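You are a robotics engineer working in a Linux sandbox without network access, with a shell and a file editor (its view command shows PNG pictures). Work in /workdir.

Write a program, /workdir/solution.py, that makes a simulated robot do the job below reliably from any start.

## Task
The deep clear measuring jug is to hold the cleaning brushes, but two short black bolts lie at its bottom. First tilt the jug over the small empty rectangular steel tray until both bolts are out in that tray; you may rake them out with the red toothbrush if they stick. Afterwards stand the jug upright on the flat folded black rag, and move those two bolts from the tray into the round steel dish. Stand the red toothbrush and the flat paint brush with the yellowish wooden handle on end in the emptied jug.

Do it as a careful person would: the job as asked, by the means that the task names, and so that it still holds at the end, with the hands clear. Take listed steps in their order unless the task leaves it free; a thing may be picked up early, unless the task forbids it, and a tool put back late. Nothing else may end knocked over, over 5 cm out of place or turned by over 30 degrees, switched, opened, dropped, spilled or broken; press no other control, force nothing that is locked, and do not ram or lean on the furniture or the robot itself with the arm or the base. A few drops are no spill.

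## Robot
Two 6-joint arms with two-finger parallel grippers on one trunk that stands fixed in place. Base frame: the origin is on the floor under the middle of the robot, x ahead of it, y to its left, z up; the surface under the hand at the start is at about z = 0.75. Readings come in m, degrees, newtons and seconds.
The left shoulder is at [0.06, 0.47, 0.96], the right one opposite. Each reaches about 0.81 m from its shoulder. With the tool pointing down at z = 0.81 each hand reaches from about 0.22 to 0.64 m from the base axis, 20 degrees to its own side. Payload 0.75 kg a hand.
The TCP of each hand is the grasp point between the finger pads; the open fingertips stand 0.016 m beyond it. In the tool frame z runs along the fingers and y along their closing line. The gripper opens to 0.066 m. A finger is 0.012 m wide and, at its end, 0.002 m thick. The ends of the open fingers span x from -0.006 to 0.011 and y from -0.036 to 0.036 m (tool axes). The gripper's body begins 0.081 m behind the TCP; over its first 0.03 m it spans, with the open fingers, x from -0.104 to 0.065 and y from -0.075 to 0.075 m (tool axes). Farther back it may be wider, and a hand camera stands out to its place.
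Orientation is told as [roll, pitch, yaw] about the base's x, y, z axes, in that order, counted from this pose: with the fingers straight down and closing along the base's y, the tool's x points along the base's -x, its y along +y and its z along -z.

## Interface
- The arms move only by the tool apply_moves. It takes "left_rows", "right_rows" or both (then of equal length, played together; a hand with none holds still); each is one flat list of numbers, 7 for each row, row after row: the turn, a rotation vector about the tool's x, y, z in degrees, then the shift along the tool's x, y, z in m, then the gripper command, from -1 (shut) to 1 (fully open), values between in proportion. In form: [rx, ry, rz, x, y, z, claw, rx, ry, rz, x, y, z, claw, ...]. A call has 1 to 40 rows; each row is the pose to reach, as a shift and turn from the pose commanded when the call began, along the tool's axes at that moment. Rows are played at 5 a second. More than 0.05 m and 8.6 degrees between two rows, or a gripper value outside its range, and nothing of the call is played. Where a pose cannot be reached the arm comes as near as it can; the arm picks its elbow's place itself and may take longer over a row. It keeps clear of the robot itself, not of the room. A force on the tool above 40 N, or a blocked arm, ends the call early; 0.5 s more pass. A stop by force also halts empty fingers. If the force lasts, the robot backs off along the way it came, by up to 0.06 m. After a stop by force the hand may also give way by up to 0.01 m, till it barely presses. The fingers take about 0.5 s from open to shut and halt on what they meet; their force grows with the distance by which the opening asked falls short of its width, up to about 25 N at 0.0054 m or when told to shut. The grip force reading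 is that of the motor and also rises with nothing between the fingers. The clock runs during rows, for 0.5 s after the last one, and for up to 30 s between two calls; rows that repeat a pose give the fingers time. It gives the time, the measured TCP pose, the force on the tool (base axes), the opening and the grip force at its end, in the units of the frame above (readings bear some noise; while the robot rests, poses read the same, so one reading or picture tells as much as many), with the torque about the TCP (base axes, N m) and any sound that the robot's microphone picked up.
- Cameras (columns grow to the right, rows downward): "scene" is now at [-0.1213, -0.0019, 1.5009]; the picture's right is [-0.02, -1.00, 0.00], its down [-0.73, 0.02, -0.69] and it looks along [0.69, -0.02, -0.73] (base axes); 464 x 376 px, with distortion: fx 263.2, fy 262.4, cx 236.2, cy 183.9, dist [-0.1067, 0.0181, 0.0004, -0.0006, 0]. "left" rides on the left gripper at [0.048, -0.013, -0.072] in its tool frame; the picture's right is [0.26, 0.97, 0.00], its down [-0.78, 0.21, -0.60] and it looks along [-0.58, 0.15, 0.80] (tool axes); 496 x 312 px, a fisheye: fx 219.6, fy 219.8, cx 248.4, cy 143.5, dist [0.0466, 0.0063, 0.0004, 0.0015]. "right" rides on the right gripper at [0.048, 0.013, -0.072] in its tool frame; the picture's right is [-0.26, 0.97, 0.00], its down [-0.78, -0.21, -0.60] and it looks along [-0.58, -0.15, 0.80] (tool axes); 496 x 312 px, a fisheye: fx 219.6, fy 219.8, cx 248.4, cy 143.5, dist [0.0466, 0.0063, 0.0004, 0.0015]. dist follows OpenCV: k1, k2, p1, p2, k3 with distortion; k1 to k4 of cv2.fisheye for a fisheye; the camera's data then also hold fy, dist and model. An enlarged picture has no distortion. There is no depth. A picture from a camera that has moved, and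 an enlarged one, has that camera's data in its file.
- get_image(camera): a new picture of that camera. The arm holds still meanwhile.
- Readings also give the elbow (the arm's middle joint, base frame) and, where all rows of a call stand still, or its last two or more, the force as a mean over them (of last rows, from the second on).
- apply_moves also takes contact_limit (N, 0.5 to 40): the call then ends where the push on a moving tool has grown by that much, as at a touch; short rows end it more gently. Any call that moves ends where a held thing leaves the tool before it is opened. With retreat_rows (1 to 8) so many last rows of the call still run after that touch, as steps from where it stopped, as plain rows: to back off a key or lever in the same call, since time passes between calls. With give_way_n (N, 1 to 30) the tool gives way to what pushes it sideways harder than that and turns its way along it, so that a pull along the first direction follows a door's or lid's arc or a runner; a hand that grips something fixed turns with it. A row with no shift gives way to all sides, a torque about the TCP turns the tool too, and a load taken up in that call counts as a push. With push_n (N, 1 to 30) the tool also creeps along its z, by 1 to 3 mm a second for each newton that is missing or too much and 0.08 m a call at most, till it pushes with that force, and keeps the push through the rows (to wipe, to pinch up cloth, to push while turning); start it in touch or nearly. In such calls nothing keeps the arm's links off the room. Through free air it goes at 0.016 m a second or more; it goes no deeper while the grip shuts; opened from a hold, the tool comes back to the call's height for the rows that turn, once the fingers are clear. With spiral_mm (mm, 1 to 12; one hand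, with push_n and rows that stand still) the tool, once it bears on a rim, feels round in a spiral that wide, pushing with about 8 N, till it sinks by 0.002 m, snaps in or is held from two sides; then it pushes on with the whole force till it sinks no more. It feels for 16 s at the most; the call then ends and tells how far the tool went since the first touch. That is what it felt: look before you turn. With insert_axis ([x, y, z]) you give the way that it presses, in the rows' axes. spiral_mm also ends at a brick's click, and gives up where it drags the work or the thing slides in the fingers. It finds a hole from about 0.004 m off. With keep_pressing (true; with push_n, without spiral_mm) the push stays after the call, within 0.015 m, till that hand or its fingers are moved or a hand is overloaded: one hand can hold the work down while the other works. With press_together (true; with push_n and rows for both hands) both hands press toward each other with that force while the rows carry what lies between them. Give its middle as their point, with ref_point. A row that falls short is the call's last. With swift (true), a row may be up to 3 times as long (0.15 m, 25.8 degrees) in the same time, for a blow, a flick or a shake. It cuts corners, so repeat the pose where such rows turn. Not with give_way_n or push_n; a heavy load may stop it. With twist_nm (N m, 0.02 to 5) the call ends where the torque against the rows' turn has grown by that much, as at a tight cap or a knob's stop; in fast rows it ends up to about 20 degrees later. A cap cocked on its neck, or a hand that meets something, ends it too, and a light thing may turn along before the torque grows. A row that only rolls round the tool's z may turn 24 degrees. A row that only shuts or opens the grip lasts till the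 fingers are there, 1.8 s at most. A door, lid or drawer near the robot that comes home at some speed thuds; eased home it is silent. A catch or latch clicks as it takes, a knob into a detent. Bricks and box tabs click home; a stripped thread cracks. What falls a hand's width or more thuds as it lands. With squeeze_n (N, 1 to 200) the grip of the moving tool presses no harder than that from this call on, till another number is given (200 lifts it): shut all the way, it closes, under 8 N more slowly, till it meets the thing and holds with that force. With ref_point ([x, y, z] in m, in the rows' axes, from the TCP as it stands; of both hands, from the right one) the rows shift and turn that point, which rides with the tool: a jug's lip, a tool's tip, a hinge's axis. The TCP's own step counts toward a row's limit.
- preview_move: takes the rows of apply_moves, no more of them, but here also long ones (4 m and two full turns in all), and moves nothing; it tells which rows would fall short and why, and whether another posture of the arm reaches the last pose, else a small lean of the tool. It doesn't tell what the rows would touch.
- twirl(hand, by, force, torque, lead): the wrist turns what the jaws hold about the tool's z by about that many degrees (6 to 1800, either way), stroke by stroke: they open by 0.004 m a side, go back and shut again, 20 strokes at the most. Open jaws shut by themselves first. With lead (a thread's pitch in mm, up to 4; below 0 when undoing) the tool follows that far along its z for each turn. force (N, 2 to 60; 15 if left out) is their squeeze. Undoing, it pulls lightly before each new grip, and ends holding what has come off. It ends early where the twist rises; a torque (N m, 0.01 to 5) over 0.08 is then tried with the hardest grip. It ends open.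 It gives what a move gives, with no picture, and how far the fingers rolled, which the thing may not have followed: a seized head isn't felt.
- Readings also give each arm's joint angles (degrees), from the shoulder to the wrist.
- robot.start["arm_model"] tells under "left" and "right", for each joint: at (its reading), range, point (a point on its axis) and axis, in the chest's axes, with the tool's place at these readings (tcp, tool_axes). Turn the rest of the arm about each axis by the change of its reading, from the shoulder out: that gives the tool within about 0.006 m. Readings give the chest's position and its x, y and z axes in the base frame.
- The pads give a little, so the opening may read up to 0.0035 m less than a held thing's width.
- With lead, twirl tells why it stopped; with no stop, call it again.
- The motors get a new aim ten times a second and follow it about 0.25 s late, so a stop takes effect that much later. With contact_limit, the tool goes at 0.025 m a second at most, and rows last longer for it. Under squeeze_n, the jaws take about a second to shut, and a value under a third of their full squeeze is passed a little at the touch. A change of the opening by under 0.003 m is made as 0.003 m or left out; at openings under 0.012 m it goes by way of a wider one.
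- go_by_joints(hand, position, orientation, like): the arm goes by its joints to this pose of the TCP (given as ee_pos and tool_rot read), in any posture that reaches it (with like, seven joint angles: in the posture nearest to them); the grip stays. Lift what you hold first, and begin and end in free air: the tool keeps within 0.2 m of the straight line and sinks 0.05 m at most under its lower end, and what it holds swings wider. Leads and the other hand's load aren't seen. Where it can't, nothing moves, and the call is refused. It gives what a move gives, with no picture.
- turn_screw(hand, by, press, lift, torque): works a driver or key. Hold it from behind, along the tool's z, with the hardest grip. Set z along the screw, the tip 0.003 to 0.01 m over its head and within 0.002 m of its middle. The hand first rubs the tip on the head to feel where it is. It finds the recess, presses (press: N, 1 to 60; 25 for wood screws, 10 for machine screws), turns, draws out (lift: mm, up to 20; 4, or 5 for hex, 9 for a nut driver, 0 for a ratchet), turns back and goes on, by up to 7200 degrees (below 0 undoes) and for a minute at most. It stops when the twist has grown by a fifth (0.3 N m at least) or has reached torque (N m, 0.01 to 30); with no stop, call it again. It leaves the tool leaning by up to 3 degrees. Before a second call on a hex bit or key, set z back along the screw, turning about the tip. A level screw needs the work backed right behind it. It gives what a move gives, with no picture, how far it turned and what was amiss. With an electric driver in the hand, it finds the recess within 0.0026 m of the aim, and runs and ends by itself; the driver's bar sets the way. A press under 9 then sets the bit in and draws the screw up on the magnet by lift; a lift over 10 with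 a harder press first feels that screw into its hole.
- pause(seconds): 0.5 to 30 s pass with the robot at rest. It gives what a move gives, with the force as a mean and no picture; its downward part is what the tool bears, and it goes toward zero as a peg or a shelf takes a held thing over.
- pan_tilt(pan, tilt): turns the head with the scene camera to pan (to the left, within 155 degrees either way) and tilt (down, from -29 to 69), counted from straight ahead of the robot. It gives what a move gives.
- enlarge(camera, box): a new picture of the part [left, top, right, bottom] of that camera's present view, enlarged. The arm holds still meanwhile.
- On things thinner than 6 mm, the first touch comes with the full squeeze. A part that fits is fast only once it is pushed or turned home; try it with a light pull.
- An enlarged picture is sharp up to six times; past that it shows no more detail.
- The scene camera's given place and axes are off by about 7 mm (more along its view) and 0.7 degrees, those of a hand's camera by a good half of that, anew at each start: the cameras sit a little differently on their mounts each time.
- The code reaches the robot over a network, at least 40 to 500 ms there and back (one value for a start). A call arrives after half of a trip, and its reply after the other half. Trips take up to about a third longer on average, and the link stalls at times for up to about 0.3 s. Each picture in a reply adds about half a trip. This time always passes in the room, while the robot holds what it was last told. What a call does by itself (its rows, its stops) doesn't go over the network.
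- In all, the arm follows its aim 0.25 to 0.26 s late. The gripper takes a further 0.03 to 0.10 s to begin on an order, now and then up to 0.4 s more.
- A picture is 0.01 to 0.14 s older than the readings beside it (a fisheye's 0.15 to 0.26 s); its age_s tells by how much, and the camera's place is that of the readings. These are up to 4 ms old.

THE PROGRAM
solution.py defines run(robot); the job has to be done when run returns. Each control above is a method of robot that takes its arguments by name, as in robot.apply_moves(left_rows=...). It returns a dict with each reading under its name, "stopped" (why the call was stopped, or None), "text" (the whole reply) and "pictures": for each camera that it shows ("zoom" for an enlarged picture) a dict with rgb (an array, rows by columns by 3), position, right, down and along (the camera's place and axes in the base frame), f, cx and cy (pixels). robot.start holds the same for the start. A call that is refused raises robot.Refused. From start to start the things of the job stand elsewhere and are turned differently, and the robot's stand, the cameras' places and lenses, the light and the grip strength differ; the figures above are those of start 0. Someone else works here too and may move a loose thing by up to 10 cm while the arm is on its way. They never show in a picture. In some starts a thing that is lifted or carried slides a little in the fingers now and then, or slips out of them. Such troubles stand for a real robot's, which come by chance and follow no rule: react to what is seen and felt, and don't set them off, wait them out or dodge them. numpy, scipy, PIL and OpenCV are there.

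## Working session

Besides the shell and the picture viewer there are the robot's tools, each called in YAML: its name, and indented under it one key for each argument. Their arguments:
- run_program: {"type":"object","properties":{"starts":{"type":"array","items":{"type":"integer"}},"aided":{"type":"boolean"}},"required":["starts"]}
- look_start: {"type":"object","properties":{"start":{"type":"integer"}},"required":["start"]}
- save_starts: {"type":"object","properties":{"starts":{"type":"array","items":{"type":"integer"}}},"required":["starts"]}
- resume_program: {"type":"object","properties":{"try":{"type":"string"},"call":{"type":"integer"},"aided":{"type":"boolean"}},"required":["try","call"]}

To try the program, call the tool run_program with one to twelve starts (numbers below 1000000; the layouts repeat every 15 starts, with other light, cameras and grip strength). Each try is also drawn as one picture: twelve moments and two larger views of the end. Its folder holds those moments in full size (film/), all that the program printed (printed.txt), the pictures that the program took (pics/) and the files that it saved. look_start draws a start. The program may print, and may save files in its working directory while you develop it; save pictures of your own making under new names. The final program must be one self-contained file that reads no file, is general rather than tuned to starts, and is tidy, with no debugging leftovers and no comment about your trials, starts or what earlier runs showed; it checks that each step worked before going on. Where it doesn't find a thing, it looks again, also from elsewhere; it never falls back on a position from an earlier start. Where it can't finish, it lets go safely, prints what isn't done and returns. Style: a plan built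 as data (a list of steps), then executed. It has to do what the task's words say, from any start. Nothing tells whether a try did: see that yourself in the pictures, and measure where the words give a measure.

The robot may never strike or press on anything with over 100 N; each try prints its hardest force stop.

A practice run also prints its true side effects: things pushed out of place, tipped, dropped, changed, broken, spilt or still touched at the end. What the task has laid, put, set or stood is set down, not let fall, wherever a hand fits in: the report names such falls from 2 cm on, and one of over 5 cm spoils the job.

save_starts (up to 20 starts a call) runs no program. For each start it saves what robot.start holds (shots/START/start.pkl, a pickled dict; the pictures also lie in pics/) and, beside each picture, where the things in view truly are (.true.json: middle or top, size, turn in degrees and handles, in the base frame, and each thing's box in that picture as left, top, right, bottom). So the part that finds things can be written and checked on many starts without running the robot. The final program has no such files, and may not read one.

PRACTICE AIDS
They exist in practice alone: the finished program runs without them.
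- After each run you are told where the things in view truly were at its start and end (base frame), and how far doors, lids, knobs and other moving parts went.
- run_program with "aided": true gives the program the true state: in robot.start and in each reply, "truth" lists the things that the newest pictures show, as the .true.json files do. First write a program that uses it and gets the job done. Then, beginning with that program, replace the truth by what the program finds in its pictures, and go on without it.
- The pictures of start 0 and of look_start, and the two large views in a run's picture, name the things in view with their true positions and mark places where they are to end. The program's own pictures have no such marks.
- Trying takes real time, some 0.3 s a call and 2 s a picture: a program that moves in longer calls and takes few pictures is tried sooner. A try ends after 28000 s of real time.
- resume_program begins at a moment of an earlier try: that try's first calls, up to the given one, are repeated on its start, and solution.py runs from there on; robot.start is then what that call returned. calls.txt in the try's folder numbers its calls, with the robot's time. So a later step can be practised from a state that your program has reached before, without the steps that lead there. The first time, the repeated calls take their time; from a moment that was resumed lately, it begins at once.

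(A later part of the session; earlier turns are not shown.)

View /workdir/v/a.png

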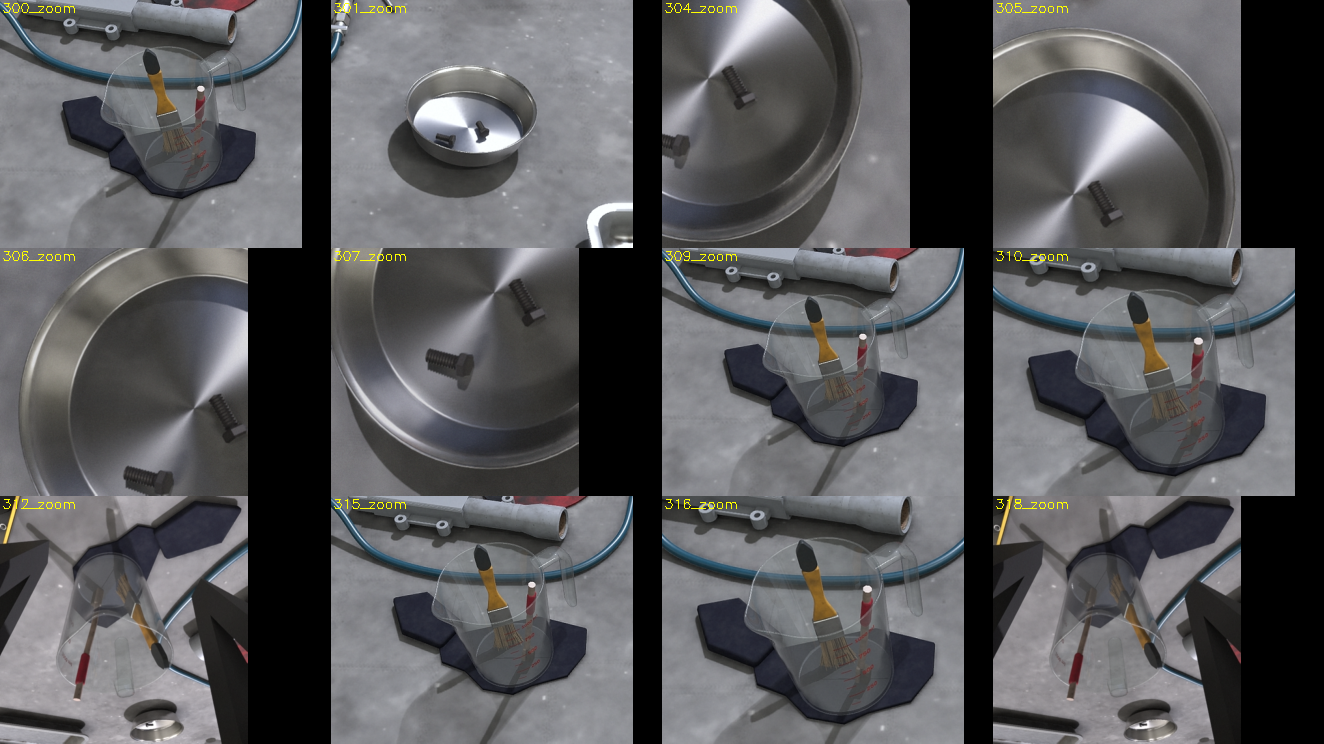

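```bash
cd /workdir && wc -l src/*.py && cat src/30_arm.py
```

```text
   22 src/00_head.py
  118 src/10_geometry.py
  140 src/20_views.py
  321 src/25_things.py
   83 src/27_shapes.py
  236 src/30_arm.py
  164 src/40_calibration.py
  129 src/50_rig.py
  225 src/60_planning.py
  498 src/70_job.py
   42 src/80_plan.py
 1978 total
# ---------------------------------------------------------------- arms

JOINTS = [0, 1, 3, 4, 5, 6]                 # the readings that belong to real joints
FULL_OPENING = 0.066
CRUISE = TABLE + 0.19                       # above this height a hand clears all things


class Linkage:
    """Kinematics of one arm: a waist, two links in a plane and a ball wrist."""

    def __init__(self, model, chest):
        point = np.array(model["point"], float)
        self.sense = float(np.sign(model["axis"][0][2]))
        self.shoulder = np.array(chest) + point[1]
        upper = point[3] - point[1]
        self.upper = np.linalg.norm(upper)
        self.fore = np.linalg.norm(point[5] - point[3])
        self.hand = np.linalg.norm(np.array(model["tcp"]) - point[5])
        outward = upper @ heading(self.sense * model["at"][0])
        self.kink = math.degrees(math.atan2(outward, upper[2])) - model["at"][1]
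        self.low, self.high = np.array(model["range"], float)[JOINTS].T

    def joints_at(self, q):
        """Elbow, wrist and the pose of the tool."""
        plane = about_z(self.sense * q[0])
        elbow = self.shoulder + self.upper * (plane @ about_y(q[1] + self.kink))[:, 2]
        fore = plane @ about_y(q[1] + q[2])
        wrist = elbow + self.fore * fore[:, 2]
        R = fore @ about_z(self.sense * q[3]) @ about_y(q[4]) @ about_z(self.sense * q[5])
        return elbow, wrist, Pose(wrist + self.hand * R[:, 2], R)

    def forward(self, q):
        return self.joints_at(q)[2]

    def place_wrist(self, wrist):
        """The first three joints; out of reach, the elbow is straight."""
        x, y, z = (wrist - self.shoulder).T
        cosine = (x * x + y * y + z * z - self.upper ** 2 - self.fore ** 2) / (2 * self.upper * self.fore)
        bend = np.arccos(np.clip(cosine, -1, 1))
        ahead = np.arctan2(self.fore * np.sin(bend), self.upper + self.fore * np.cos(bend))
        lift = np.arctan2(np.hypot(x, y), z) - ahead
        return np.degrees([self.sense * np.arctan2(y, x), lift, bend]).T + [0, -self.kink, self.kink]

    def drawn_in(self, wrist):
        """The level shift that brings the wrist within reach."""
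        way = wrist - self.shoulder
        room = math.sqrt(max((0.99 * (self.upper + self.fore)) ** 2 - way[2] ** 2, 0.0))
        return min(0.0, room - math.hypot(*way[:2])) * heading(bearing(way))

    def inverse(self, pose):
        """Joint angles with the wrist bent downward."""
        axes = pose.R.reshape(-1, 3, 3)
        q = self.place_wrist(pose.p.reshape(-1, 3) - self.hand * axes[..., 2])
        fore = Rotation.from_euler("ZY", np.c_[self.sense * q[:, 0], q[:, 1] + q[:, 2]], degrees=True).as_matrix()
        M = np.swapaxes(fore, 1, 2) @ axes
        wrist = np.degrees([self.sense * np.arctan2(M[:, 1, 2], M[:, 0, 2]), np.arccos(np.clip(M[:, 2, 2], -1, 1)),
                            self.sense * np.arctan2(M[:, 2, 1], -M[:, 2, 0])])
        return np.c_[q, wrist.T].reshape(*pose.p.shape[:-1], 6)


class Arm:
    """Moves one arm in calibrated coordinates and keeps track of what it was told."""

    def __init__(self, rig, name):
        self.rig, self.name = rig, name
        self.links = Linkage(rig.reading["arm_model"][name], rig.reading["chest position"])
        self.errors = np.zeros(15)          # joint zeros, base place, camera place, camera turn
        self.rest = Pose(self.links.shoulder + [0.2, -0.16 * self.links.sense, 0.14], aim(-35 * self.links.sense))
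        self.claw = 1.0
        self.way = np.array([0, 0.45, 0.45, 0, 0, 0])       # the way in which each joint last turned
        self.trim = 0.0                     # the lag of the joints beyond the usual, as last measured
        self.told = self.likely_order()
        self.dead_ends = []                 # poses from which the arm would go no further

    @property
    def read_pose(self):
        reading = self.rig.reading
        R = Rotation.from_euler("xyz", reading[self.name + "_tool_rot"], degrees=True).as_matrix()
        return Pose(reading[self.name + "_ee_pos"], R @ aim(0))

    @property
    def angles(self):
        return np.array(self.rig.reading[self.name + "_joint angles"], float)[JOINTS]

    @property
    def opening(self):
        return self.rig.reading[self.name + "_gripper_width"]

    @property
    def pose(self):
        return self.corrected(self.angles, self.read_pose, self.errors)

    def corrected(self, angles, read, errors):
        """Where the tool really is at these readings."""
        change = self.links.forward(angles + errors[:6]) @ self.links.forward(angles).inverse()
        return (change @ read).shifted(errors[6:9] * 1e-3)

    def camera_pose(self, angles, read, given, errors):
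        """Where the hand camera really is, from the pose given with its picture."""
        mount = read.inverse() @ given
        mount = Pose(mount.p + errors[9:12] * 1e-3, turn(errors[12:15]) @ mount.R)
        return self.corrected(angles, read, errors) @ mount

    def solve(self, pose):
        """Joint readings at which the tool really has this pose."""
        return self.links.inverse(pose.shifted(-self.errors[6:9] * 1e-3)) - self.errors[:6]

    def slack(self, chains):
        """Degrees left to a joint's limit or to a straight joint along chains of poses; below zero if out of reach."""
        q, links = self.solve(chains), self.links
        left = np.minimum(q - links.low, links.high - q)
        left[..., 2] = np.minimum(left[..., 2], 2 * (q[..., 2] - links.kink - 14))
        left[..., 4] = np.minimum(left[..., 4], q[..., 4] - 15)
        jumps = np.abs(np.diff(q, axis=-2)).max((-1, -2), initial=0)
        return np.where(jumps > 60, -90.0, left.min((-1, -2)))

    def gets_stuck(self, pose):
        return any(distance < 0.03 and angle < 12 for distance, angle in map(pose.gap, self.dead_ends))

    def angles_for(self, pose):
        q = self.solve(pose)
        if q[2] + self.errors[2] < self.links.kink + 3:
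            raise Trouble(f"the {self.name} hand cannot reach {pose.p.round(2)}")
        return q

    def forearm(self, pose):
        """Points on the middle line of the forearm with the tool at this pose."""
        elbow, wrist, _ = self.links.joints_at(self.links.inverse(pose))
        return np.linspace(wrist, elbow, 12)

    def lead(self, q, way):
        """Degrees by which the order has to be ahead of the soft joints, for their load and for their friction."""
        _, wrist, tool = self.links.joints_at(q)
        lever = span((wrist + tool.p) / 2, self.links.shoulder) - 0.45
        friction = np.array([0.11, 0.92 + 1.4 * lever, 0.35, 0.08, 0.16, 0.14])
        return [0, -1.2 - 2.8 * lever, -0.4, 0, 0, 0] + way * friction

    def likely_order(self):
        """The order under which the arm would rest where it is."""
        q = self.links.inverse(self.read_pose)
        return self.links.forward(q + self.lead(q, self.way))

    def play(self, orders):
        """Sends poses as rows. Raises Trouble if the robot stops on the way."""
        for first in range(0, len(orders), 40):
            part = orders[first:first + 40]
            back = self.told.inverse()
            rows = [[*turn_vector((back @ o).R), *(back @ o).p, self.claw] for o in part]
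            reply = self.rig.call("apply_moves", **{self.name + "_rows": np.ravel(rows).tolist()})
            self.told = part[-1]
            if reply["stopped"]:
                self.told, self.way = self.read_pose, np.array([0, 1, 1, 0, 0, 0])
                raise Trouble(f"the {self.name} arm was stopped: {reply['stopped']}")
            if "out of reach" in reply["text"] or self.told.gap(self.read_pose)[0] > 0.055:
                self.told = self.likely_order()
                self.dead_ends.append(self.pose)
                raise Trouble(f"the {self.name} arm fell short of its aim")

    def run_through(self, orders, speed, spin):
        """Plays a chain of poses at so many m and degrees a row, with a soft start and end."""
        chain = [self.told, *orders]
        gaps = np.array([a.gap(b) for a, b in zip(chain, chain[1:])])
        marks = np.r_[0.0, np.cumsum(np.maximum(gaps[:, 0] / speed, gaps[:, 1] / spin) + 1e-6)]
        count = int(marks[-1] + 2) if marks[-1] > 1 else 1
        steps = np.minimum(1.0, 0.5 * np.minimum(np.arange(count) + 1, count - np.arange(count)))
        rows = []
        for mark in np.cumsum(steps) * marks[-1] / steps.sum():
            k = min(np.searchsorted(marks, mark), len(chain) - 1)
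            rows.append(chain[k - 1].toward(chain[k], (mark - marks[k - 1]) / (marks[k] - marks[k - 1])))
        self.play(rows + rows[-1:])

    def follow(self, poses, speed=0.012, spin=5.0):
        """Moves the tool through the poses. A joint's slack is taken up before it turns round."""
        joints, orders = [self.angles_for(pose) for pose in in_steps([self.pose, *poses])], []
        for ends in zip(joints, joints[1:]):
            self.way = np.clip(self.way + (ends[1] - ends[0]) / 0.06, -1, 1)
            orders += [self.links.forward(q + self.lead(q, self.way) + self.trim) for q in ends]
        self.run_through(orders, speed, spin)

    def nudge(self, target):
        """A short, exact move from free air: the lag that the joints show now is allowed for."""
        q = self.solve(self.pose)
        self.trim = np.clip(self.links.inverse(self.told) - q - self.lead(q, self.way), -2.5, 2.5)
        self.follow([target])

    def settle(self, target, within=0.0015, tries=4):
        """Nudges the tool until it rests at the target."""
        for _ in range(tries):
            distance, angle = self.pose.gap(target)
            if distance < within and angle < 1.2:
                break
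            self.nudge(target)

    def touch_down(self, target):
        """Lowers the tool to the target. If a surface stops it short of that, it eases off till it barely touches."""
        self.nudge(target)
        short = self.pose.p[2] - target.p[2]
        if short > 0.001:
            self.follow([self.pose.raised(0.001), target.raised(short + 0.0008)])

    def in_reach(self, pose):
        """The pose drawn in as far as reach demands."""
        return pose.shifted(self.links.drawn_in(pose.p - self.links.hand * pose.R[:, 2] - self.errors[6:9] * 1e-3))

    def route(self, target, floor, outline):
        """Poses that lead up over the floor, across by turning each wrist joint evenly, and down to the target."""
        def lacking(pose):
            return max(0.0, floor - pose(outline)[:, 2].min())

        links, ends = self.links, [self.in_reach(pose.raised(lacking(pose))) for pose in (self.pose, target)]
        start, end = np.clip(self.solve(stacked(ends)), links.low + 3, links.high - 3)
        first, last = links.joints_at(start)[1], links.joints_at(end)[1]
        across = []
        for share in np.linspace(0, 1, 25):
            wrist, q = first + share * (last - first), start + share * (end - start)
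            for _ in range(4):
                q[:3] = links.place_wrist(wrist + links.drawn_in(wrist))
                pose = links.forward(q + self.errors[:6]).shifted(self.errors[6:9] * 1e-3)
                wrist = wrist + UP * lacking(pose)
            across.append(pose)
        return [*across, target]

    def sweep(self, route, speed, spin):
        self.trim = 0.0
        self.follow(route, speed, spin)

    def travel(self, target):
        """Takes the empty hand to the target, over all things."""
        self.sweep(self.route(target, CRUISE, hand_outline(self.opening)), 0.045, 8.0)

    def set_opening(self, width):
        last, self.claw = self.claw, float(np.clip(2 * width / FULL_OPENING - 1, -1, 1))
        if self.claw != last:
            self.play([self.told] * 3)
```

```bash
cd /workdir && cat runs/032_start205/printed.txt; ls runs/032_start205 runs/032_start212; sed -n 190,235p runs/032_start212/calls.txt | cut -c1-200
```

```text
While trying to calibrate and find all things: the left hand cannot reach [0.29 0.01 1.08].
While trying to calibrate and find all things: the left hand cannot reach [0.29 0.01 1.08].
While trying to calibrate and find all things: the left hand cannot reach [0.29 0.01 1.08].
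While trying to calibrate and find all things: the left hand cannot reach [0.29 0.01 1.08].
While trying to calibrate and find all things: the left hand cannot reach [0.29 0.01 1.08].
While trying to calibrate and find all things: the left hand cannot reach [0.29 0.01 1.08].
While trying to take the hands clear: the left hand cannot reach [0.29 0.01 1.08].
While trying to take the hands clear: the left hand cannot reach [0.29 0.01 1.08].
While trying to take the hands clear: the left hand cannot reach [0.29 0.01 1.08].
While trying to take the hands clear: the left hand cannot reach [0.29 0.01 1.08].
While trying to take the hands clear: the left hand cannot reach [0.29 0.01 1.08].
While trying to take the hands clear: the left hand cannot reach [0.29 0.01 1.08].
Not done: calibrate and find all things; tilt the jug until both bolts lie in the tray; stand the jug upright on the rag; move the first bolt into the dish; move the second bolt into the dish; stand the toothbrush in the jug; stand the paint brush in the jug; take the hands clear.
runs/032_start205:
calls.txt
film
film.png
pics
printed.txt
solution.py

runs/032_start212:
calls.txt
film
film.png
pics
printed.txt
solution.py
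190 463.6 s apply_moves
191 468.3 s apply_moves
192 468.6 s enlarge
193 469.1 s get_image
194 471.4 s apply_moves
195 473.5 s apply_moves
196 475.3 s apply_moves
197 476.5 s apply_moves
198 477.8 s apply_moves
199 479.8 s apply_moves
200 482.1 s apply_moves
201 487.1 s apply_moves
202 488.8 s apply_moves
203 490.9 s apply_moves
204 492.1 s apply_moves
205 493.7 s apply_moves
206 495.3 s apply_moves
207 497.7 s apply_moves
208 501.4 s apply_moves
209 501.7 s enlarge
210 502.2 s enlarge
211 502.6 s enlarge
212 503.1 s enlarge
213 503.6 s enlarge
214 504.0 s enlarge
215 509.7 s enlarge
216 511.8 s apply_moves
217 516.4 s apply_moves
218 516.7 s enlarge
219 517.7 s enlarge
220 518.9 s enlarge
221 520.1 s enlarge
222 523.0 s apply_moves
223 523.3 s enlarge
224 526.3 s apply_moves
225 526.6 s enlarge
226 529.7 s apply_moves
227 530.0 s enlarge
228 532.8 s apply_moves
229 533.1 s enlarge
230 535.3 s apply_moves
231 540.0 s apply_moves
232 540.3 s enlarge
233 540.8 s enlarge
234 541.3 s enlarge
235 541.7 s enlarge
```

```bash
cd /workdir && cat src/00_head.py src/10_geometry.py src/50_rig.py src/80_plan.py
```

```text
"""Empty a measuring jug of two bolts, put the bolts in a dish and stand two brushes in the jug.

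The program first calibrates its arms and cameras against each other on the grain of the bench.
It then finds each thing by its outline and colours, and works through a list of steps, each of
which is checked in new pictures before the next one begins.
"""
import functools
import itertools
import math
from collections import namedtuple

import cv2
import numpy as np
from scipy.optimize import least_squares
from scipy.spatial import ConvexHull, KDTree
from scipy.spatial.transform import Rotation

TABLE = 0.75                                # height of the bench
BENCH = (0.15, 0.88, -0.62, 0.62)           # x and y range in which things are sought
HANDS = ("right", "left")


# ---------------------------------------------------------------- geometry

UP = np.array([0.0, 0.0, 1.0])


class Trouble(Exception):
    """A step could not be done as planned."""


def unit(v):
    v = np.asarray(v, float)
    return v / (np.linalg.norm(v, axis=-1, keepdims=True) + 1e-12)


def wrap(angle):
    return (angle + 180.0) % 360.0 - 180.0


def turn(vector):
    """Rotation matrix of a rotation vector in degrees."""
    return cv2.Rodrigues(np.radians(np.asarray(vector, float)))[0]


def turn_vector(matrix):
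    return Rotation.from_matrix(matrix).as_rotvec(degrees=True)


def about_y(angle):
    c, s = math.cos(math.radians(angle)), math.sin(math.radians(angle))
    return np.array([[c, 0.0, s], [0.0, 1.0, 0.0], [-s, 0.0, c]])


def about_z(angle):
    c, s = math.cos(math.radians(angle)), math.sin(math.radians(angle))
    return np.array([[c, -s, 0.0], [s, c, 0.0], [0.0, 0.0, 1.0]])


def heading(angle):
    return about_z(angle)[:, 0]


def bearing(v):
    return math.degrees(math.atan2(v[1], v[0]))


def span(a, b):
    """Distance between two points as seen from above."""
    return math.hypot(a[0] - b[0], a[1] - b[1])


def at_height(point, z):
    return np.array([point[0], point[1], z])


def aim(azimuth, lean=0.0, roll=0.0):
    """Tool axes: fingers down, leaned toward the azimuth, then rolled about themselves."""
    return about_z(azimuth) @ about_y(180.0 - lean) @ about_z(roll)


class Pose:
    """A place p with axes R, or an array of them."""

    def __init__(self, p, R):
        self.p, self.R = np.array(p, float), np.array(R, float)

    def __matmul__(self, other):
        return Pose(self.p + (self.R @ other.p[..., None])[..., 0], self.R @ other.R)

    def __getitem__(self, index):
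        return Pose(self.p[index], self.R[index])

    def __call__(self, points):
        return np.asarray(points, float) @ self.R.T + self.p

    def inverse(self):
        return Pose(-self.R.T @ self.p, self.R.T)

    def shifted(self, by):
        return Pose(self.p + by, self.R)

    def raised(self, by):
        return self.shifted(by * UP)

    def toward(self, other, share):
        swing = turn_vector(other.R @ self.R.T)
        return Pose(self.p + share * (other.p - self.p), turn(share * swing) @ self.R)

    def gap(self, other):
        """Distance in m and angle in degrees to another pose."""
        cosine = (np.trace(other.R @ self.R.T) - 1) / 2
        return np.linalg.norm(other.p - self.p), math.degrees(math.acos(min(1.0, max(-1.0, cosine))))

    @property
    def yaw(self):
        return bearing(self.R[:, 0])

    @property
    def tilt(self):
        return math.degrees(math.acos(min(1.0, max(-1.0, self.R[2, 2]))))


def stacked(poses):
    return Pose([pose.p for pose in poses], [pose.R for pose in poses])


def in_steps(poses, length=0.02, angle=6.0):
    """The same chain of poses with no step longer than this."""
    steps = poses[:1]
    for a, b in zip(poses, poses[1:]):
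        count = int(max(np.divide(a.gap(b), (length, angle)))) + 1
        steps += [a.toward(b, (k + 1) / count) for k in range(count)]
    return steps


def lying(x, y, yaw, z=TABLE):
    return Pose([x, y, z], about_z(yaw))


# ---------------------------------------------------------------- the robot as a whole

JOINT_BOX = 0.04 * np.array(list(itertools.product((-1, 1), repeat=3)))


class Rig:
    """Both arms and the three cameras, in one calibrated frame."""

    def __init__(self, robot):
        self.robot = robot
        self.reading = dict(robot.start)
        self.arms = {name: Arm(self, name) for name in HANDS}
        self.head_error = np.zeros(6)
        self.wide = {name: View(robot.start["pictures"][name]) for name in ("scene", *HANDS)}
        self.mounts = {name: self.arms[name].read_pose.inverse() @ self.wide[name].pose for name in HANDS}

    def call(self, control, **arguments):
        try:
            reply = getattr(self.robot, control)(**arguments)
        except self.robot.Refused as refusal:
            raise Trouble(f"{control} was refused: {refusal}") from refusal
        self.reading.update(reply)
        return reply

    def picture(self, camera, box=None):
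        if box is None:
            return self.call("get_image", camera=camera)["pictures"][camera]
        return self.call("enlarge", camera=camera, box=box)["pictures"]["zoom"]

    def eye(self, camera, given=None):
        """The calibrated pose of a camera."""
        if camera == "scene":
            return adjusted(given or self.wide[camera].pose, self.head_error)
        arm = self.arms[camera]
        return arm.camera_pose(arm.angles, arm.read_pose, arm.read_pose @ self.mounts[camera], arm.errors)

    def look(self, camera, points=None):
        """A calibrated view: the whole picture, or an enlargement that holds the points."""
        box = None
        if points is not None:
            box = View(self.wide[camera].picture, self.eye(camera)).box(points)
        if box and camera != "scene" and max(box[2] - box[0], box[3] - box[1]) > 280:
            box = None
        view = View(self.picture(camera, box), self.eye(camera))
        for arm in self.arms.values():
            parts = [arm.pose(part) for part in hand_parts(arm.opening)]
            if camera == "scene":
                joints = [arm.links.shoulder, *arm.links.joints_at(arm.angles)[:2]]
                parts += [np.r_[a + JOINT_BOX, b + JOINT_BOX] for a, b in zip(joints, joints[1:])]
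            for part in parts if camera == "scene" else parts[:2] * (camera == arm.name):
                view.hide(part)
        return view

    def is_parked(self, arm):
        return arm.pose.gap(arm.rest)[0] < 0.03

    def use(self, working):
        """Takes the empty hands out of the head camera's way, except for the one that is to work."""
        for arm in self.arms.values():
            if arm is not working and not self.is_parked(arm):
                arm.travel(arm.rest)

    def peek(self, points, ray=-UP, floor=CRUISE):
        """Brings a hand to where it sees the points between its open fingers, as nearly along the ray as it can."""
        sights = np.array([aim(azimuth, slant, spin) for slant in (0, 15, 30, 45) for azimuth in range(0, 360, 30)
                           for spin in range(0, 360, 20)])
        rays, options = sights[..., 2], []
        for arm in self.arms.values():
            mount = self.mounts[arm.name].p
            axes = sights @ about_y(40) @ turn([-math.copysign(9, mount[1]), 0, 0])
            lowest = (axes @ hand_outline(FULL_OPENING)[::7].T)[:, 2].min(1)
            camera = axes @ mount
            distances = (floor - points[:, 2].mean() + camera[:, 2] - lowest) / -rays[:, 2]
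            poses = Pose(points.mean(0) - distances[:, None] * rays - camera, axes)
            merits = 3 * rays @ ray + 0.3 * comfort(arm, poses[:, None]) + 0.05 * axes[:, :, 2] @ arm.pose.R[:, 2]
            options.append((merits.max(), arm, poses[merits.argmax()]))
        merit, arm, pose = max(options, key=lambda option: option[0])
        if merit == -np.inf:
            raise Trouble(f"no hand can look at {points.mean(0).round(2)}")
        self.use(arm)
        arm.set_opening(FULL_OPENING)
        arm.travel(pose)
        return arm

    def survey(self):
        """Enlarged head views that together cover the bench."""
        x0, x1, y0, y1 = BENCH
        xs, ys = (x0, 0.5, x1), np.linspace(y0, y1, 4)
        return [self.look("scene", [[x, y, TABLE] for x in xs[i:i + 2] for y in ys[j:j + 2]])
                for i in range(2) for j in range(3)]

    def calibration_shots(self, name, stations):
        arm, shots = self.arms[name], []
        sense = arm.links.sense
        for x, y, z, azimuth, lean in stations:
            arm.travel(Pose([x, y * sense, z], aim(azimuth * sense, lean)))
            self.call("pause", seconds=0.5)
            shots.append(Shot(arm, arm.angles, arm.read_pose, View(self.picture(name))))
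        self.use(None)
        return shots

    def calibrate(self):
        """Measures the errors of arms and cameras. Returns the survey in the calibrated frame."""
        self.call("pan_tilt", pan=0.0, tilt=55.0)
        self.use(None)
        self.wide["scene"] = View(self.picture("scene"))
        views, shots = self.survey(), []
        for stations in CALIBRATION_STATIONS:
            for name in HANDS:
                shots += self.calibration_shots(name, stations)
            shifts = {name: find_camera_shift([s for s in shots if s.arm.name == name], arm.opening)
                      for name, arm in self.arms.items()}
            head_error, errors, support = calibrate(views, shots, shifts)
            if all(sum(n >= 30 for n, s in zip(support, shots) if s.arm.name == name) >= 3 for name in HANDS):
                self.head_error = head_error
                for name, arm in self.arms.items():
                    arm.errors = errors[name]
                return [View(view.picture, self.eye("scene")) for view in views]
        raise Trouble("the hand cameras do not recognise the bench")


# x, y, z, azimuth and lean of the right hand; mirrored for the left. The second set is a reserve.
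CALIBRATION_STATIONS = (
    ((0.52, -0.30, 0.97, 30, 5), (0.42, -0.20, 0.97, 100, 10), (0.30, -0.05, 0.97, 20, 0),
     (0.36, -0.12, 0.98, 170, -15), (0.33, -0.22, 0.97, 60, -20)),
    ((0.45, -0.10, 0.98, 40, 0), (0.55, -0.40, 0.98, 70, 0), (0.30, -0.15, 0.97, 0, 0),
     (0.40, -0.25, 0.98, 130, 0)))


# ---------------------------------------------------------------- the plan

# what is to be achieved, the skill that does it, the check that it holds, and the steps that have to hold first
Step = namedtuple("Step", "words do done needs")
BEARINGS = Step("calibrate and find all things", Job.get_bearings, Job.has_bearings, [])
POUR = Step("tilt the jug until both bolts lie in the tray", Job.pour, Job.bolts_are_out, [BEARINGS])
JUG = Step("stand the jug upright on the rag", Job.stand_jug, Job.jug_is_on_rag, [POUR])
BOLTS = [Step(f"move the {which} bolt into the dish", Job.move_bolt,
              functools.partial(Job.bolts_are_in_dish, count=count), [POUR])
         for count, which in ((1, "first"), (2, "second"))]
STAND = [Step(f"stand the {name} in the jug", functools.partial(Job.stand_brush, name=name),
              functools.partial(Job.brush_stands, name=name), [POUR, JUG])
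         for name in BRUSHES]
CLEAR = Step("take the hands clear", Job.clear_hands, Job.hands_are_clear, [])
PLAN = [BEARINGS, POUR, JUG, *BOLTS, *STAND,
        JUG, BOLTS[1], *STAND,              # what has to hold at the end is checked, and mended, once more
        CLEAR]
TRIES = 5


def achieve(job, step):
    """Works on a step until its check holds or the tries are spent."""
    for tried in range(TRIES + 1):
        try:
            if job.troubled:
                job.recover()
            if step.done(job):
                return True
            if tried < TRIES:
                step.do(job)
        except Exception as trouble:        # whatever has gone wrong, the hands still have to let go safely
            print(f"While trying to {step.words}: {trouble}.")
            job.troubled = True
    return False


def run(robot):
    job, achieved = Job(robot), {}
    for step in PLAN:
        achieved[step.words] = all(achieved[need.words] for need in step.needs) and achieve(job, step)
    undone = [words for words, done in achieved.items() if not done]
    print("Not done: " + "; ".join(undone) + "." if undone else "The job is done.")
```

```bash
cd /workdir && cat src/70_job.py
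```

```text
# ---------------------------------------------------------------- keeping track of the things

STRAY = 0.12                                # a thing is sought this far round its last place
THINGS = ("tray", "dish", "rag", "jug", *BRUSHES)


def surroundings(points, margin):
    """The corners of a box round the points, wider by the margin."""
    points = np.reshape(points, (-1, 3))
    low, high = points.min(0) - [margin, margin, 0], points.max(0) + [margin, margin, 0]
    return np.array(list(itertools.product(*zip(low, high))))


class Bench:
    """What is known of the things on the bench, and the ways to look at them."""

    def __init__(self, rig):
        self.rig = rig
        self.things = {}                    # the last known pose of each thing that rests on the bench
        self.bolts = {"tray": [], "dish": []}
        self.stood = {}                     # the brushes in the jug, in its axes
        self.first_sight = None

    def jug_and_brushes(self):
        jug = self.things.get("jug")
        return [("jug", jug)] + [(name, jug @ pose) for name, pose in self.stood.items()] if jug else []

    def room(self, without):
        others = [(name, pose) for name, pose in self.things.items() if name not in (without, "jug")]
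        bolts = [("bolt", pose) for poses in self.bolts.values() for pose in poses]
        return Room(others + bolts + self.jug_and_brushes() * (without != "jug"))

    def views_of(self, points, arm=None):
        return [self.rig.look(camera, points) for camera in ["scene"] + ([arm.name] if arm else [])]

    def rest_height(self, name, point):
        for below in ("tray", "dish", "rag"):
            if below != name and below in self.things and rests_on(below, self.things[below], point):
                return TABLE + FLOORS[below][1]
        return TABLE

    def spot(self, views, name, grid, z=TABLE, yaw=0.0, swing=180.0):
        """The likeliest pose of a thing within the grid, on what it would rest on there, and its rating."""
        pose = search(views, name, grid, z, yaw, swing)
        height = self.rest_height(name, pose.p)
        if height != z:
            pose = search(views, name, Grid.around(pose.p, 0.015, grid.step), height, pose.yaw, 30.0, count=1)
        return pose, rating(views, KINDS[name].probes, pose)

    def finds(self, views, name, point=None, radius=STRAY):
        """Seeks a thing round a point or on the whole bench, and notes its pose if it is there."""
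        kind = KINDS[name]
        if name in BRUSHES and "jug" in self.things:
            views = [view.without(self.things["jug"](JUG_CONTENTS)) for view in views]
        grid = Grid(BENCH, kind.step) if point is None else Grid.around(point, radius, kind.step)
        pose, score = self.spot(views, name, grid)
        if score >= kind.enough:
            self.things[name] = pose
        return score >= kind.enough

    def finds_again(self, name, arm=None):
        """Seeks a thing near its last place. Partly hidden, it only has to show that it is still there."""
        last, (model, _, step, enough) = self.things[name], KINDS[name]
        views = self.views_of(surroundings(last(model.points), 0.06), arm)
        stayed = refine(functools.partial(likeness, views, model), last, (0.003, 0.003, 0), (0, 0, 2), caution=0.005)
        staying = rating(views, model, stayed, 0.25)
        pose, score = self.spot(views, name, Grid.around(last.p, STRAY, step), last.p[2], last.yaw, 50.0)
        distance, angle = last.gap(pose)
        if score >= enough and (distance < 0.015 and angle < 15 or score > 1.25 * staying):
            self.things[name] = pose
            return True
        return staying >= 0.7 * enough or arm is not None and share_seen(views, model, last) < 0.3

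    def sight(self, name, arm):
        """Looks again, also with this hand's camera, at a thing that the hand is near."""
        if not (self.finds_bolt_again(arm) if name == "bolt" else self.finds_again(name, arm)):
            raise Trouble(f"the {name} is no longer seen in its place")

    def locate(self, *names):
        """Finds things with the hands free: near their last places, else anywhere, else with the hand cameras."""
        for name in names:
            self.rig.use(None)
            if name in self.things and self.finds_again(name) or self.finds([mosaic(self.rig.survey())], name):
                continue
            points = [self.things[name].p] if name in self.things else []
            for point in points + [[x, y, TABLE] for x in (0.32, 0.56) for y in (-0.1, -0.35, 0.2)]:
                around = surroundings(point, 0.2)
                if self.finds(self.views_of(around, self.rig.peek(around, floor=CRUISE + 0.08)), name, point, 0.18):
                    break
            else:
                raise Trouble(f"the {name} cannot be found")

    def take_stock(self, views):
        """Notes the poses of all things that the head's survey shows, and returns it as one view."""
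        overview = mosaic(views)
        for name in THINGS:
            if name in self.stood or name in self.things and self.finds([overview], name, self.things[name].p):
                continue
            self.finds([overview], name)
        return overview

    def count_bolts(self, place, expected):
        """Counts the bolts in the tray or the dish from over its middle and, if too few, from over each quarter."""
        self.locate(place)
        pose, (outline, height) = self.things[place], FLOORS[place]
        half = np.r_[np.max(outline, 0) * 5e-4, 0.0]
        floor, found = pose.raised(height), []
        corners = np.c_[square(-1, 1, -1, 1), np.zeros(4)]
        for middles in [corners * half, *(corners[:, None] * half)]:
            arm = self.rig.peek(floor(middles))
            for middle in middles:
                grid = Grid.around(floor(middle), np.linalg.norm(half), 0.001)
                view = self.rig.look(arm.name, floor(middle + corners * (half + 0.018)))
                found += find_bolts(view, grid, floor.p[2], rests_on(place, pose, grid.points(0), 0.004))
            self.bolts[place] = [bolt.pose for bolt in sure_bolts(found)[:2]]
            if len(self.bolts[place]) >= expected:
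                break
        return len(self.bolts[place])

    def finds_bolt_again(self, arm):
        """Seeks the bolt that is to be taken near its last place, keeping the sense of its axis."""
        last = self.things["bolt"]
        view = self.rig.look(arm.name, surroundings(last.p, 0.045))
        found = sure_bolts(find_bolts(view, Grid.around(last.p, 0.03, 0.001), last.p[2]))
        found = [bolt for bolt in found if all(span(bolt.pose.p, other.p) > 0.005 for other in self.bolts["tray"])]
        if not found:
            return view.shows(last(SOLIDS["bolt"])).mean() < 0.8
        _, pose, stance = min(found, key=lambda bolt: span(bolt.pose.p, last.p))
        self.things["bolt"] = Pose(pose.p, about_z(last.yaw + (stance.tilt < 1) * wrap(2 * (pose.yaw - last.yaw)) / 2))
        return True

    def stray_bolts(self):
        """Seeks bolts on the bench: at dark spots that were not there at first, and along the way from tray to dish."""
        def outside(grid):
            return ~np.any([rests_on(name, self.things[name], grid.points(0), -0.02) for name in self.bolts], 0)

        self.locate("tray", "dish")
        grid = Grid(BENCH, 0.002)
        now, then = (dark_spots(view, grid, TABLE) for view in (mosaic(self.rig.survey()), self.first_sight))
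        new = (now - cv2.dilate(then, disc(3))) * outside(grid)
        points = [at_height(grid.place(*cell), TABLE) for cell in peaks(new, 5, 20) if new[cell] > 0.2]
        tray, dish = self.things["tray"].p, self.things["dish"].p
        for point in points + list(np.linspace(tray, dish, 6)[2:5]):
            around, grid = surroundings(point, 0.07), Grid.around(point, 0.06, 0.001)
            view = self.rig.look(self.rig.peek(around).name, around)
            found = sure_bolts(find_bolts(view, grid, self.rest_height("bolt", point), outside(grid)))
            if found:
                return [bolt.pose for bolt in found]
        return []

    def sees_standing(self, name):
        """Looks into the jug for a brush, with the head and from one or more other sides."""
        self.locate("jug")
        jug = self.things["jug"]
        around = surroundings(jug(JUG_CONTENTS), 0.01)
        views, side = self.views_of(around), bearing(jug.p - self.rig.eye("scene").p)
        for azimuth in (side - 90, side + 90, side):
            views.append(self.rig.look(self.rig.peek(around, aim(azimuth, 45)[:, 2], CRUISE + 0.02).name, around))
            pose, score = find_standing(views, name, jug)
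            if score >= STANDING_ENOUGH:
                self.stood[name] = jug.inverse() @ pose
                return True
        self.stood.pop(name, None)
        return False


# ---------------------------------------------------------------- handling them

LOW = TABLE + 0.075                         # a load is carried at this height where nothing tall is near
INLAND = 0.35                               # beyond this x, a load that slips stays on the bench


class Hands:
    """Takes, carries and sets down one thing at a time."""

    def __init__(self, rig, bench):
        self.rig, self.bench = rig, bench
        self.hold = None
        self.failed = []                    # holds that went wrong, and are less likely to be chosen again
        self.spare_place = None             # the far end of a bare strip of the bench

    def holding(self):
        return self.hold is not None and self.hold.arm.opening > 0.0015

    def held_pose(self):
        return self.hold.arm.pose @ self.hold.grasp.pose.inverse()

    def note_seat(self, seat):
        """Notes that the held thing sits as it would if the tool had this pose."""
        arm, name, grasp = self.hold
        self.hold = Hold(arm, name, grasp._replace(pose=grasp.pose @ seat.inverse() @ arm.pose))

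    def check_hold(self):
        """Makes sure that the thing is in the fingers and, if it is the jug, looks how it sits there."""
        arm, name, grasp = self.hold
        if not self.holding():
            raise Trouble(f"the {name} has slipped out of the fingers")
        if name == "jug":
            views = self.bench.views_of(surroundings(self.held_pose()(SOLIDS[name]), 0.02), arm)
            model = JUG_PROBES._replace(points=grasp.pose.inverse()(JUG_PROBES.points))
            seat = refine(functools.partial(likeness, views, model), arm.pose, (0.005, 0.001, 0.005), (1.5, 5, 1.5),
                          about=TIP, first=4000, caution=0.008)
            if rating(views, model, seat) >= KINDS[name].enough:
                self.note_seat(seat)

    def show_brush(self):
        """Holds a brush up where the hand does not hide it from the head, to see if it has swung in the fingers."""
        def score(places, axes):
            lines = Pose(places, axes) @ grasp.pose.inverse() @ lying(0, 0, 0, BRUSH_MIDDLE)
            return brush_likeness(views, name, lines.p, lines.R)[0]

        arm, name, grasp = self.hold
        ways = showing_ways(name, self.rig.eye("scene").p, arm.pose.p, self.bench.things["jug"].p)
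        way = best_way([self.hold], ways, self.bench.room(name))[0]
        if way is not None:
            self.carry(way[0] @ grasp.pose)
            self.check_hold()
            views = self.bench.views_of(surroundings(self.held_pose()(SOLIDS[name]), 0.08))
            seat = refine(score, arm.pose, (0.004, 0.001, 0.004), (1.5, 25, 1.5), about=TIP, first=12000, caution=0.02)
            if score(seat.p[None], seat.R[None])[0] >= HELD_ENOUGH:
                self.note_seat(seat)

    def close_on(self, hold):
        """Shuts the fingers on a thing. If a stop halts them, it eases off and lets them go on."""
        arm, name, grasp = hold
        self.hold = Hold(arm, name, grasp._replace(pose=self.bench.things[name].inverse() @ arm.pose))
        try:
            arm.set_opening(0.0)
        except Trouble:
            arm.follow([arm.pose.raised(0.001)])
            self.rig.call("pause", seconds=1.0)
        if not self.holding():
            raise Trouble(f"the fingers missed the {name}")
        if name == "bolt" and 0.0135 < arm.opening < 0.018:
            self.release()
            raise Trouble("the fingers did not get one bolt squarely")
        del self.bench.things[name]

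    def lift_off(self):
        """Lifts what was grasped: first a little aside if it lies under something, then away from the bench's edge."""
        arm, name, grasp = self.hold
        outline, room, start = carried(self.hold), self.bench.room(name), arm.pose.raised(0.004)

        def clearance(poses, enough):
            return min(room.clearance(pose(outline), enough) for pose in in_steps(poses, 0.012))

        def room_to_rise(aside):
            poses = [start.shifted(0.015 * unit(aside)), start.shifted(aside), start.shifted(aside).raised(JUG_HEIGHT)]
            return clearance(poses, 0.005) if arm.slack(stacked(poses[:2])) > 0 else -1.0

        aside = np.zeros(3)
        if room_to_rise(aside) < 0.005:
            aside = max([aside] + [length * heading(azimuth) for length in (0.015, 0.035, 0.06)
                                   for azimuth in range(0, 360, 30)], key=room_to_rise)
        if aside.any():
            arm.follow([start, start.shifted(aside)], 0.005)
        top = start.shifted(aside).raised(HOVER)
        inward = max(0.0, INLAND - (top @ grasp.pose.inverse()).p[0]) * heading(0)
        ends = (top.shifted(share * inward) for share in (1.0, 0.75, 0.5, 0.25))
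        free = (end for end in ends
                if arm.slack(stacked([top, end])) > 4 and clearance([top, end, end.raised(0.1)], 0.02) > 0.011)
        arm.follow([top, next(free, top)], 0.02)

    def take(self, hold):
        """Closes in on a thing, looking twice on the way, grasps it and lifts it. Gives up if it has moved."""
        arm, name, grasp = hold
        things = self.bench.things
        planned = things[name]
        self.rig.use(arm)
        arm.set_opening(grasp.opening)
        arm.travel(backed(planned @ grasp.pose, grasp.stroke))
        for share, within in ((0.8, 0.003), (0.35, 0.0015)):
            self.bench.sight(name, arm)
            distance, angle = planned.gap(things[name])
            if distance > 0.01 or angle > 15:
                return False
            arm.settle(backed(things[name] @ grasp.pose, share * grasp.stroke), within)
        arm.touch_down(things[name] @ grasp.pose)
        self.close_on(hold)
        self.lift_off()
        self.check_hold()
        return True

    def carry(self, target):
        """Takes the laden hand to the target, low unless the jug is in the way."""
        arm, outline, tall = self.hold.arm, carried(self.hold), Room(self.bench.jug_and_brushes())
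        route = arm.route(target, LOW, outline)
        if any(tall.clearance(np.r_[pose(outline), arm.forearm(pose)], 0.06) < 0.05 for pose in route):
            route = arm.route(target, CRUISE, outline)
        arm.sweep(route, 0.03, 7.0)

    def bring(self, ways_of, goal=None):
        """Carries the held thing to the start of the best way, looks again and returns the tool's poses on it."""
        for trip in range(5):
            arm, name, grasp = self.hold
            ways = ways_of()
            starts = ways.poses[:, 0] @ grasp.pose
            turns = Rotation.from_matrix(starts.R @ arm.pose.R.T).magnitude()
            moves = np.linalg.norm(starts.p - arm.pose.p, axis=1)
            ways = ways._replace(cost=ways.cost + (0.1 * turns if trip == 0 else turns + 5 * moves))
            way = best_way([self.hold], ways, self.bench.room(name))[0]
            if way is None:
                raise Trouble(f"the hand finds no way with the {name}")
            poses = way @ grasp.pose
            distance, angle = arm.pose.gap(poses[0])
            if trip > 0 and distance < 0.035 and angle < 20:
                return poses
            self.carry(poses[0])
            self.check_hold()
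            if goal:
                self.bench.sight(goal, arm)
        raise Trouble(f"the way with the {self.hold.name} keeps changing")

    def put(self, ways_of, goal=None):
        """Sets the held thing down at the end of the best way, lets go and draws back. Returns its pose."""
        poses = self.bring(ways_of, goal)
        arm, name, _ = self.hold
        arm.settle(poses[0], 0.003)
        arm.settle(poses[-1].raised(0.012), 0.002)
        arm.touch_down(poses[-1])
        if not self.holding():
            raise Trouble(f"the {name} has slipped out of the fingers")
        pose = self.held_pose()
        self.release()
        return lying(*pose.p[:2], pose.yaw, self.bench.rest_height(name, pose.p))

    def release(self):
        """Opens the fingers and draws them back."""
        (arm, _, grasp), self.hold = self.hold, None
        arm.set_opening(grasp.opening)
        arm.follow([arm.in_reach(backed(arm.pose, grasp.stroke).raised(0.002))])

    def spare_ways(self, name):
        return spare_ways(name, self.spare_place, self.bench.room(name))

    def holds(self, name):
        """The rated holds with which a thing can be taken where it lies."""
        here = from_above([(self.bench.things[name], 0.0)])
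        rated = rated_holds(self.rig.arms.values(), name, here, self.bench.room(name), shape=bare)
        return best_first((merit - 0.4 * self.failed.count(hold), hold) for merit, hold in rated)

    def detour(self, starts, ways, least):
        """One of the rated holds, and the way to a spot from where the thing can go one of the ways; or None."""
        name = starts[0][1].name
        room = self.bench.room(name)
        finishes = rated_holds(self.rig.arms.values(), name, ways, room, least)
        return best_detour(starts, finishes, self.spare_ways(name), room)

    def put_aside(self, way):
        name = self.hold.name
        ways = from_above((way[-1] @ lying(0, 0, yaw, 0), abs(yaw) / 20) for yaw in (0, -10, 10, -20, 20))
        self.bench.things[name] = self.put(lambda: ways)

    def fetch(self, name, ways):
        """Takes a thing so that it can go one of the ways, if need be after moving it to a better place."""
        wanted = 2.3                        # with no more merit than this, a detour is worth its while
        for _ in range(5):
            starts = self.holds(name)
            if not starts:
                raise Trouble(f"no hand can take the {name} where it lies")
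            hold, merit = best_hold(starts, ways, self.bench.room(name))
            detour = merit <= wanted and self.detour(starts, ways, max(0.0, merit - 1.0))
            if not (detour or hold):
                raise Trouble(f"no hand can take the {name} where it has to go")
            hold = detour[0] if detour else hold
            try:
                taken = self.take(hold)
            except Trouble:
                self.failed.append(hold)
                raise
            if taken and not detour:
                return
            if taken:
                self.put_aside(detour[1])
                wanted = 0.0
        raise Trouble(f"the {name} keeps moving")

    def let_go(self):
        """Sets down what is still held, and takes both hands out of the way."""
        if self.holding():
            self.check_hold()
            name = self.hold.name
            ways = basin_ways("tray", self.bench.things["tray"]) if name == "bolt" else self.spare_ways(name)
            self.bench.things[name] = self.put(lambda: ways)
        if self.hold:
            self.release()
        self.rig.use(None)


# ---------------------------------------------------------------- the steps of the job

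class Job:
    """Each step, and the check that it has worked."""

    def __init__(self, robot):
        self.rig = Rig(robot)
        self.bench = Bench(self.rig)
        self.hands = Hands(self.rig, self.bench)
        self.things = self.bench.things
        self.pours = self.bolt_trips = 0
        self.troubled = False

    def recover(self):
        self.hands.let_go()
        self.things.pop("bolt", None)
        if self.bench.first_sight:
            self.bench.take_stock(self.rig.survey())
        self.troubled = False

    def get_bearings(self):
        self.bench.first_sight = self.bench.take_stock(self.rig.calibrate())
        self.bench.locate(*(name for name in THINGS if name not in self.things))
        self.hands.spare_place = self.things["jug"].p

    def has_bearings(self):
        return self.hands.spare_place is not None

    def pour(self):
        """Tips the jug over the tray, further each time. A bolt that has jumped out of the tray is put back instead."""
        def ways():
            return pouring_ways(self.things["tray"], most)

        strays = self.bench.stray_bolts() if self.pours else []
        if strays:
            return self.shift_bolt(strays, "tray")
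        most = min(125 + 12 * self.pours, 150)
        self.bench.locate("tray", "jug")
        self.hands.fetch("jug", ways())
        poses, arm = self.hands.bring(ways, "tray"), self.hands.hold.arm
        steep = int(10 * 85 / most) + 1
        arm.follow(list(poses[:steep]), 0.025, 6.0)
        self.pours += 1
        arm.follow(list(poses[steep:]), 0.012, 2.0)
        arm.follow(list(poses[::-1].raised(0.02)), 0.025, 7.0)
        self.hands.check_hold()
        detour = self.hands.detour([(0.0, self.hands.hold)], rag_ways(self.things["rag"]), 0.0)
        if detour:
            self.hands.put_aside(detour[1])
        self.hands.let_go()

    def bolts_are_out(self):
        return self.pours > 0 and self.bench.count_bolts("tray", 2) == 2

    def stand_jug(self):
        def ways():
            return rag_ways(self.things["rag"])

        self.hands.fetch("jug", ways())
        self.things["jug"] = self.hands.put(ways, "rag")

    def jug_is_on_rag(self):
        self.bench.locate("rag", "jug")
        return span(self.things["jug"].p, self.things["rag"](RAG_MIDDLE)) < 0.02

    def shift_bolt(self, bolts, goal):
        """Moves one of the bolts into the tray or the dish; the fingers may push the other one only if they have to."""
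        def ways():
            return basin_ways(goal, self.things[goal])

        resting = [bolt for bolt in self.bench.bolts["tray"] if bolt not in bolts]
        for bolt, others in [(one, [other for other in bolts if other is not one]) for one in bolts] + [(bolts[0], [])]:
            self.things["bolt"], self.bench.bolts["tray"] = bolt, resting + others
            if self.hands.holds("bolt"):
                break
        self.hands.fetch("bolt", ways())
        self.hands.put(ways, goal)

    def move_bolt(self):
        self.bench.locate("dish")
        self.bench.count_bolts("tray", max(1, 2 - len(self.bench.bolts["dish"])))
        bolts = self.bench.bolts["tray"] or self.bench.stray_bolts()
        if not bolts:
            raise Trouble("no bolt is left to be seen")
        self.bolt_trips += 1
        self.shift_bolt(bolts, "dish")

    def bolts_are_in_dish(self, count):
        return self.bolt_trips >= count and self.bench.count_bolts("dish", count) >= count

    def stand_brush(self, name):
        def ways():
            return jug_ways(self.things["jug"], name)

        self.bench.locate("jug", name)
        self.hands.fetch(name, ways())
        self.hands.show_brush()
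        self.hands.put(ways, "jug")

    def brush_stands(self, name):
        return name not in self.things and self.bench.sees_standing(name)

    def clear_hands(self):
        self.hands.let_go()

    def hands_are_clear(self):
        return self.hands.hold is None and all(self.rig.is_parked(arm) for arm in self.rig.arms.values())
```

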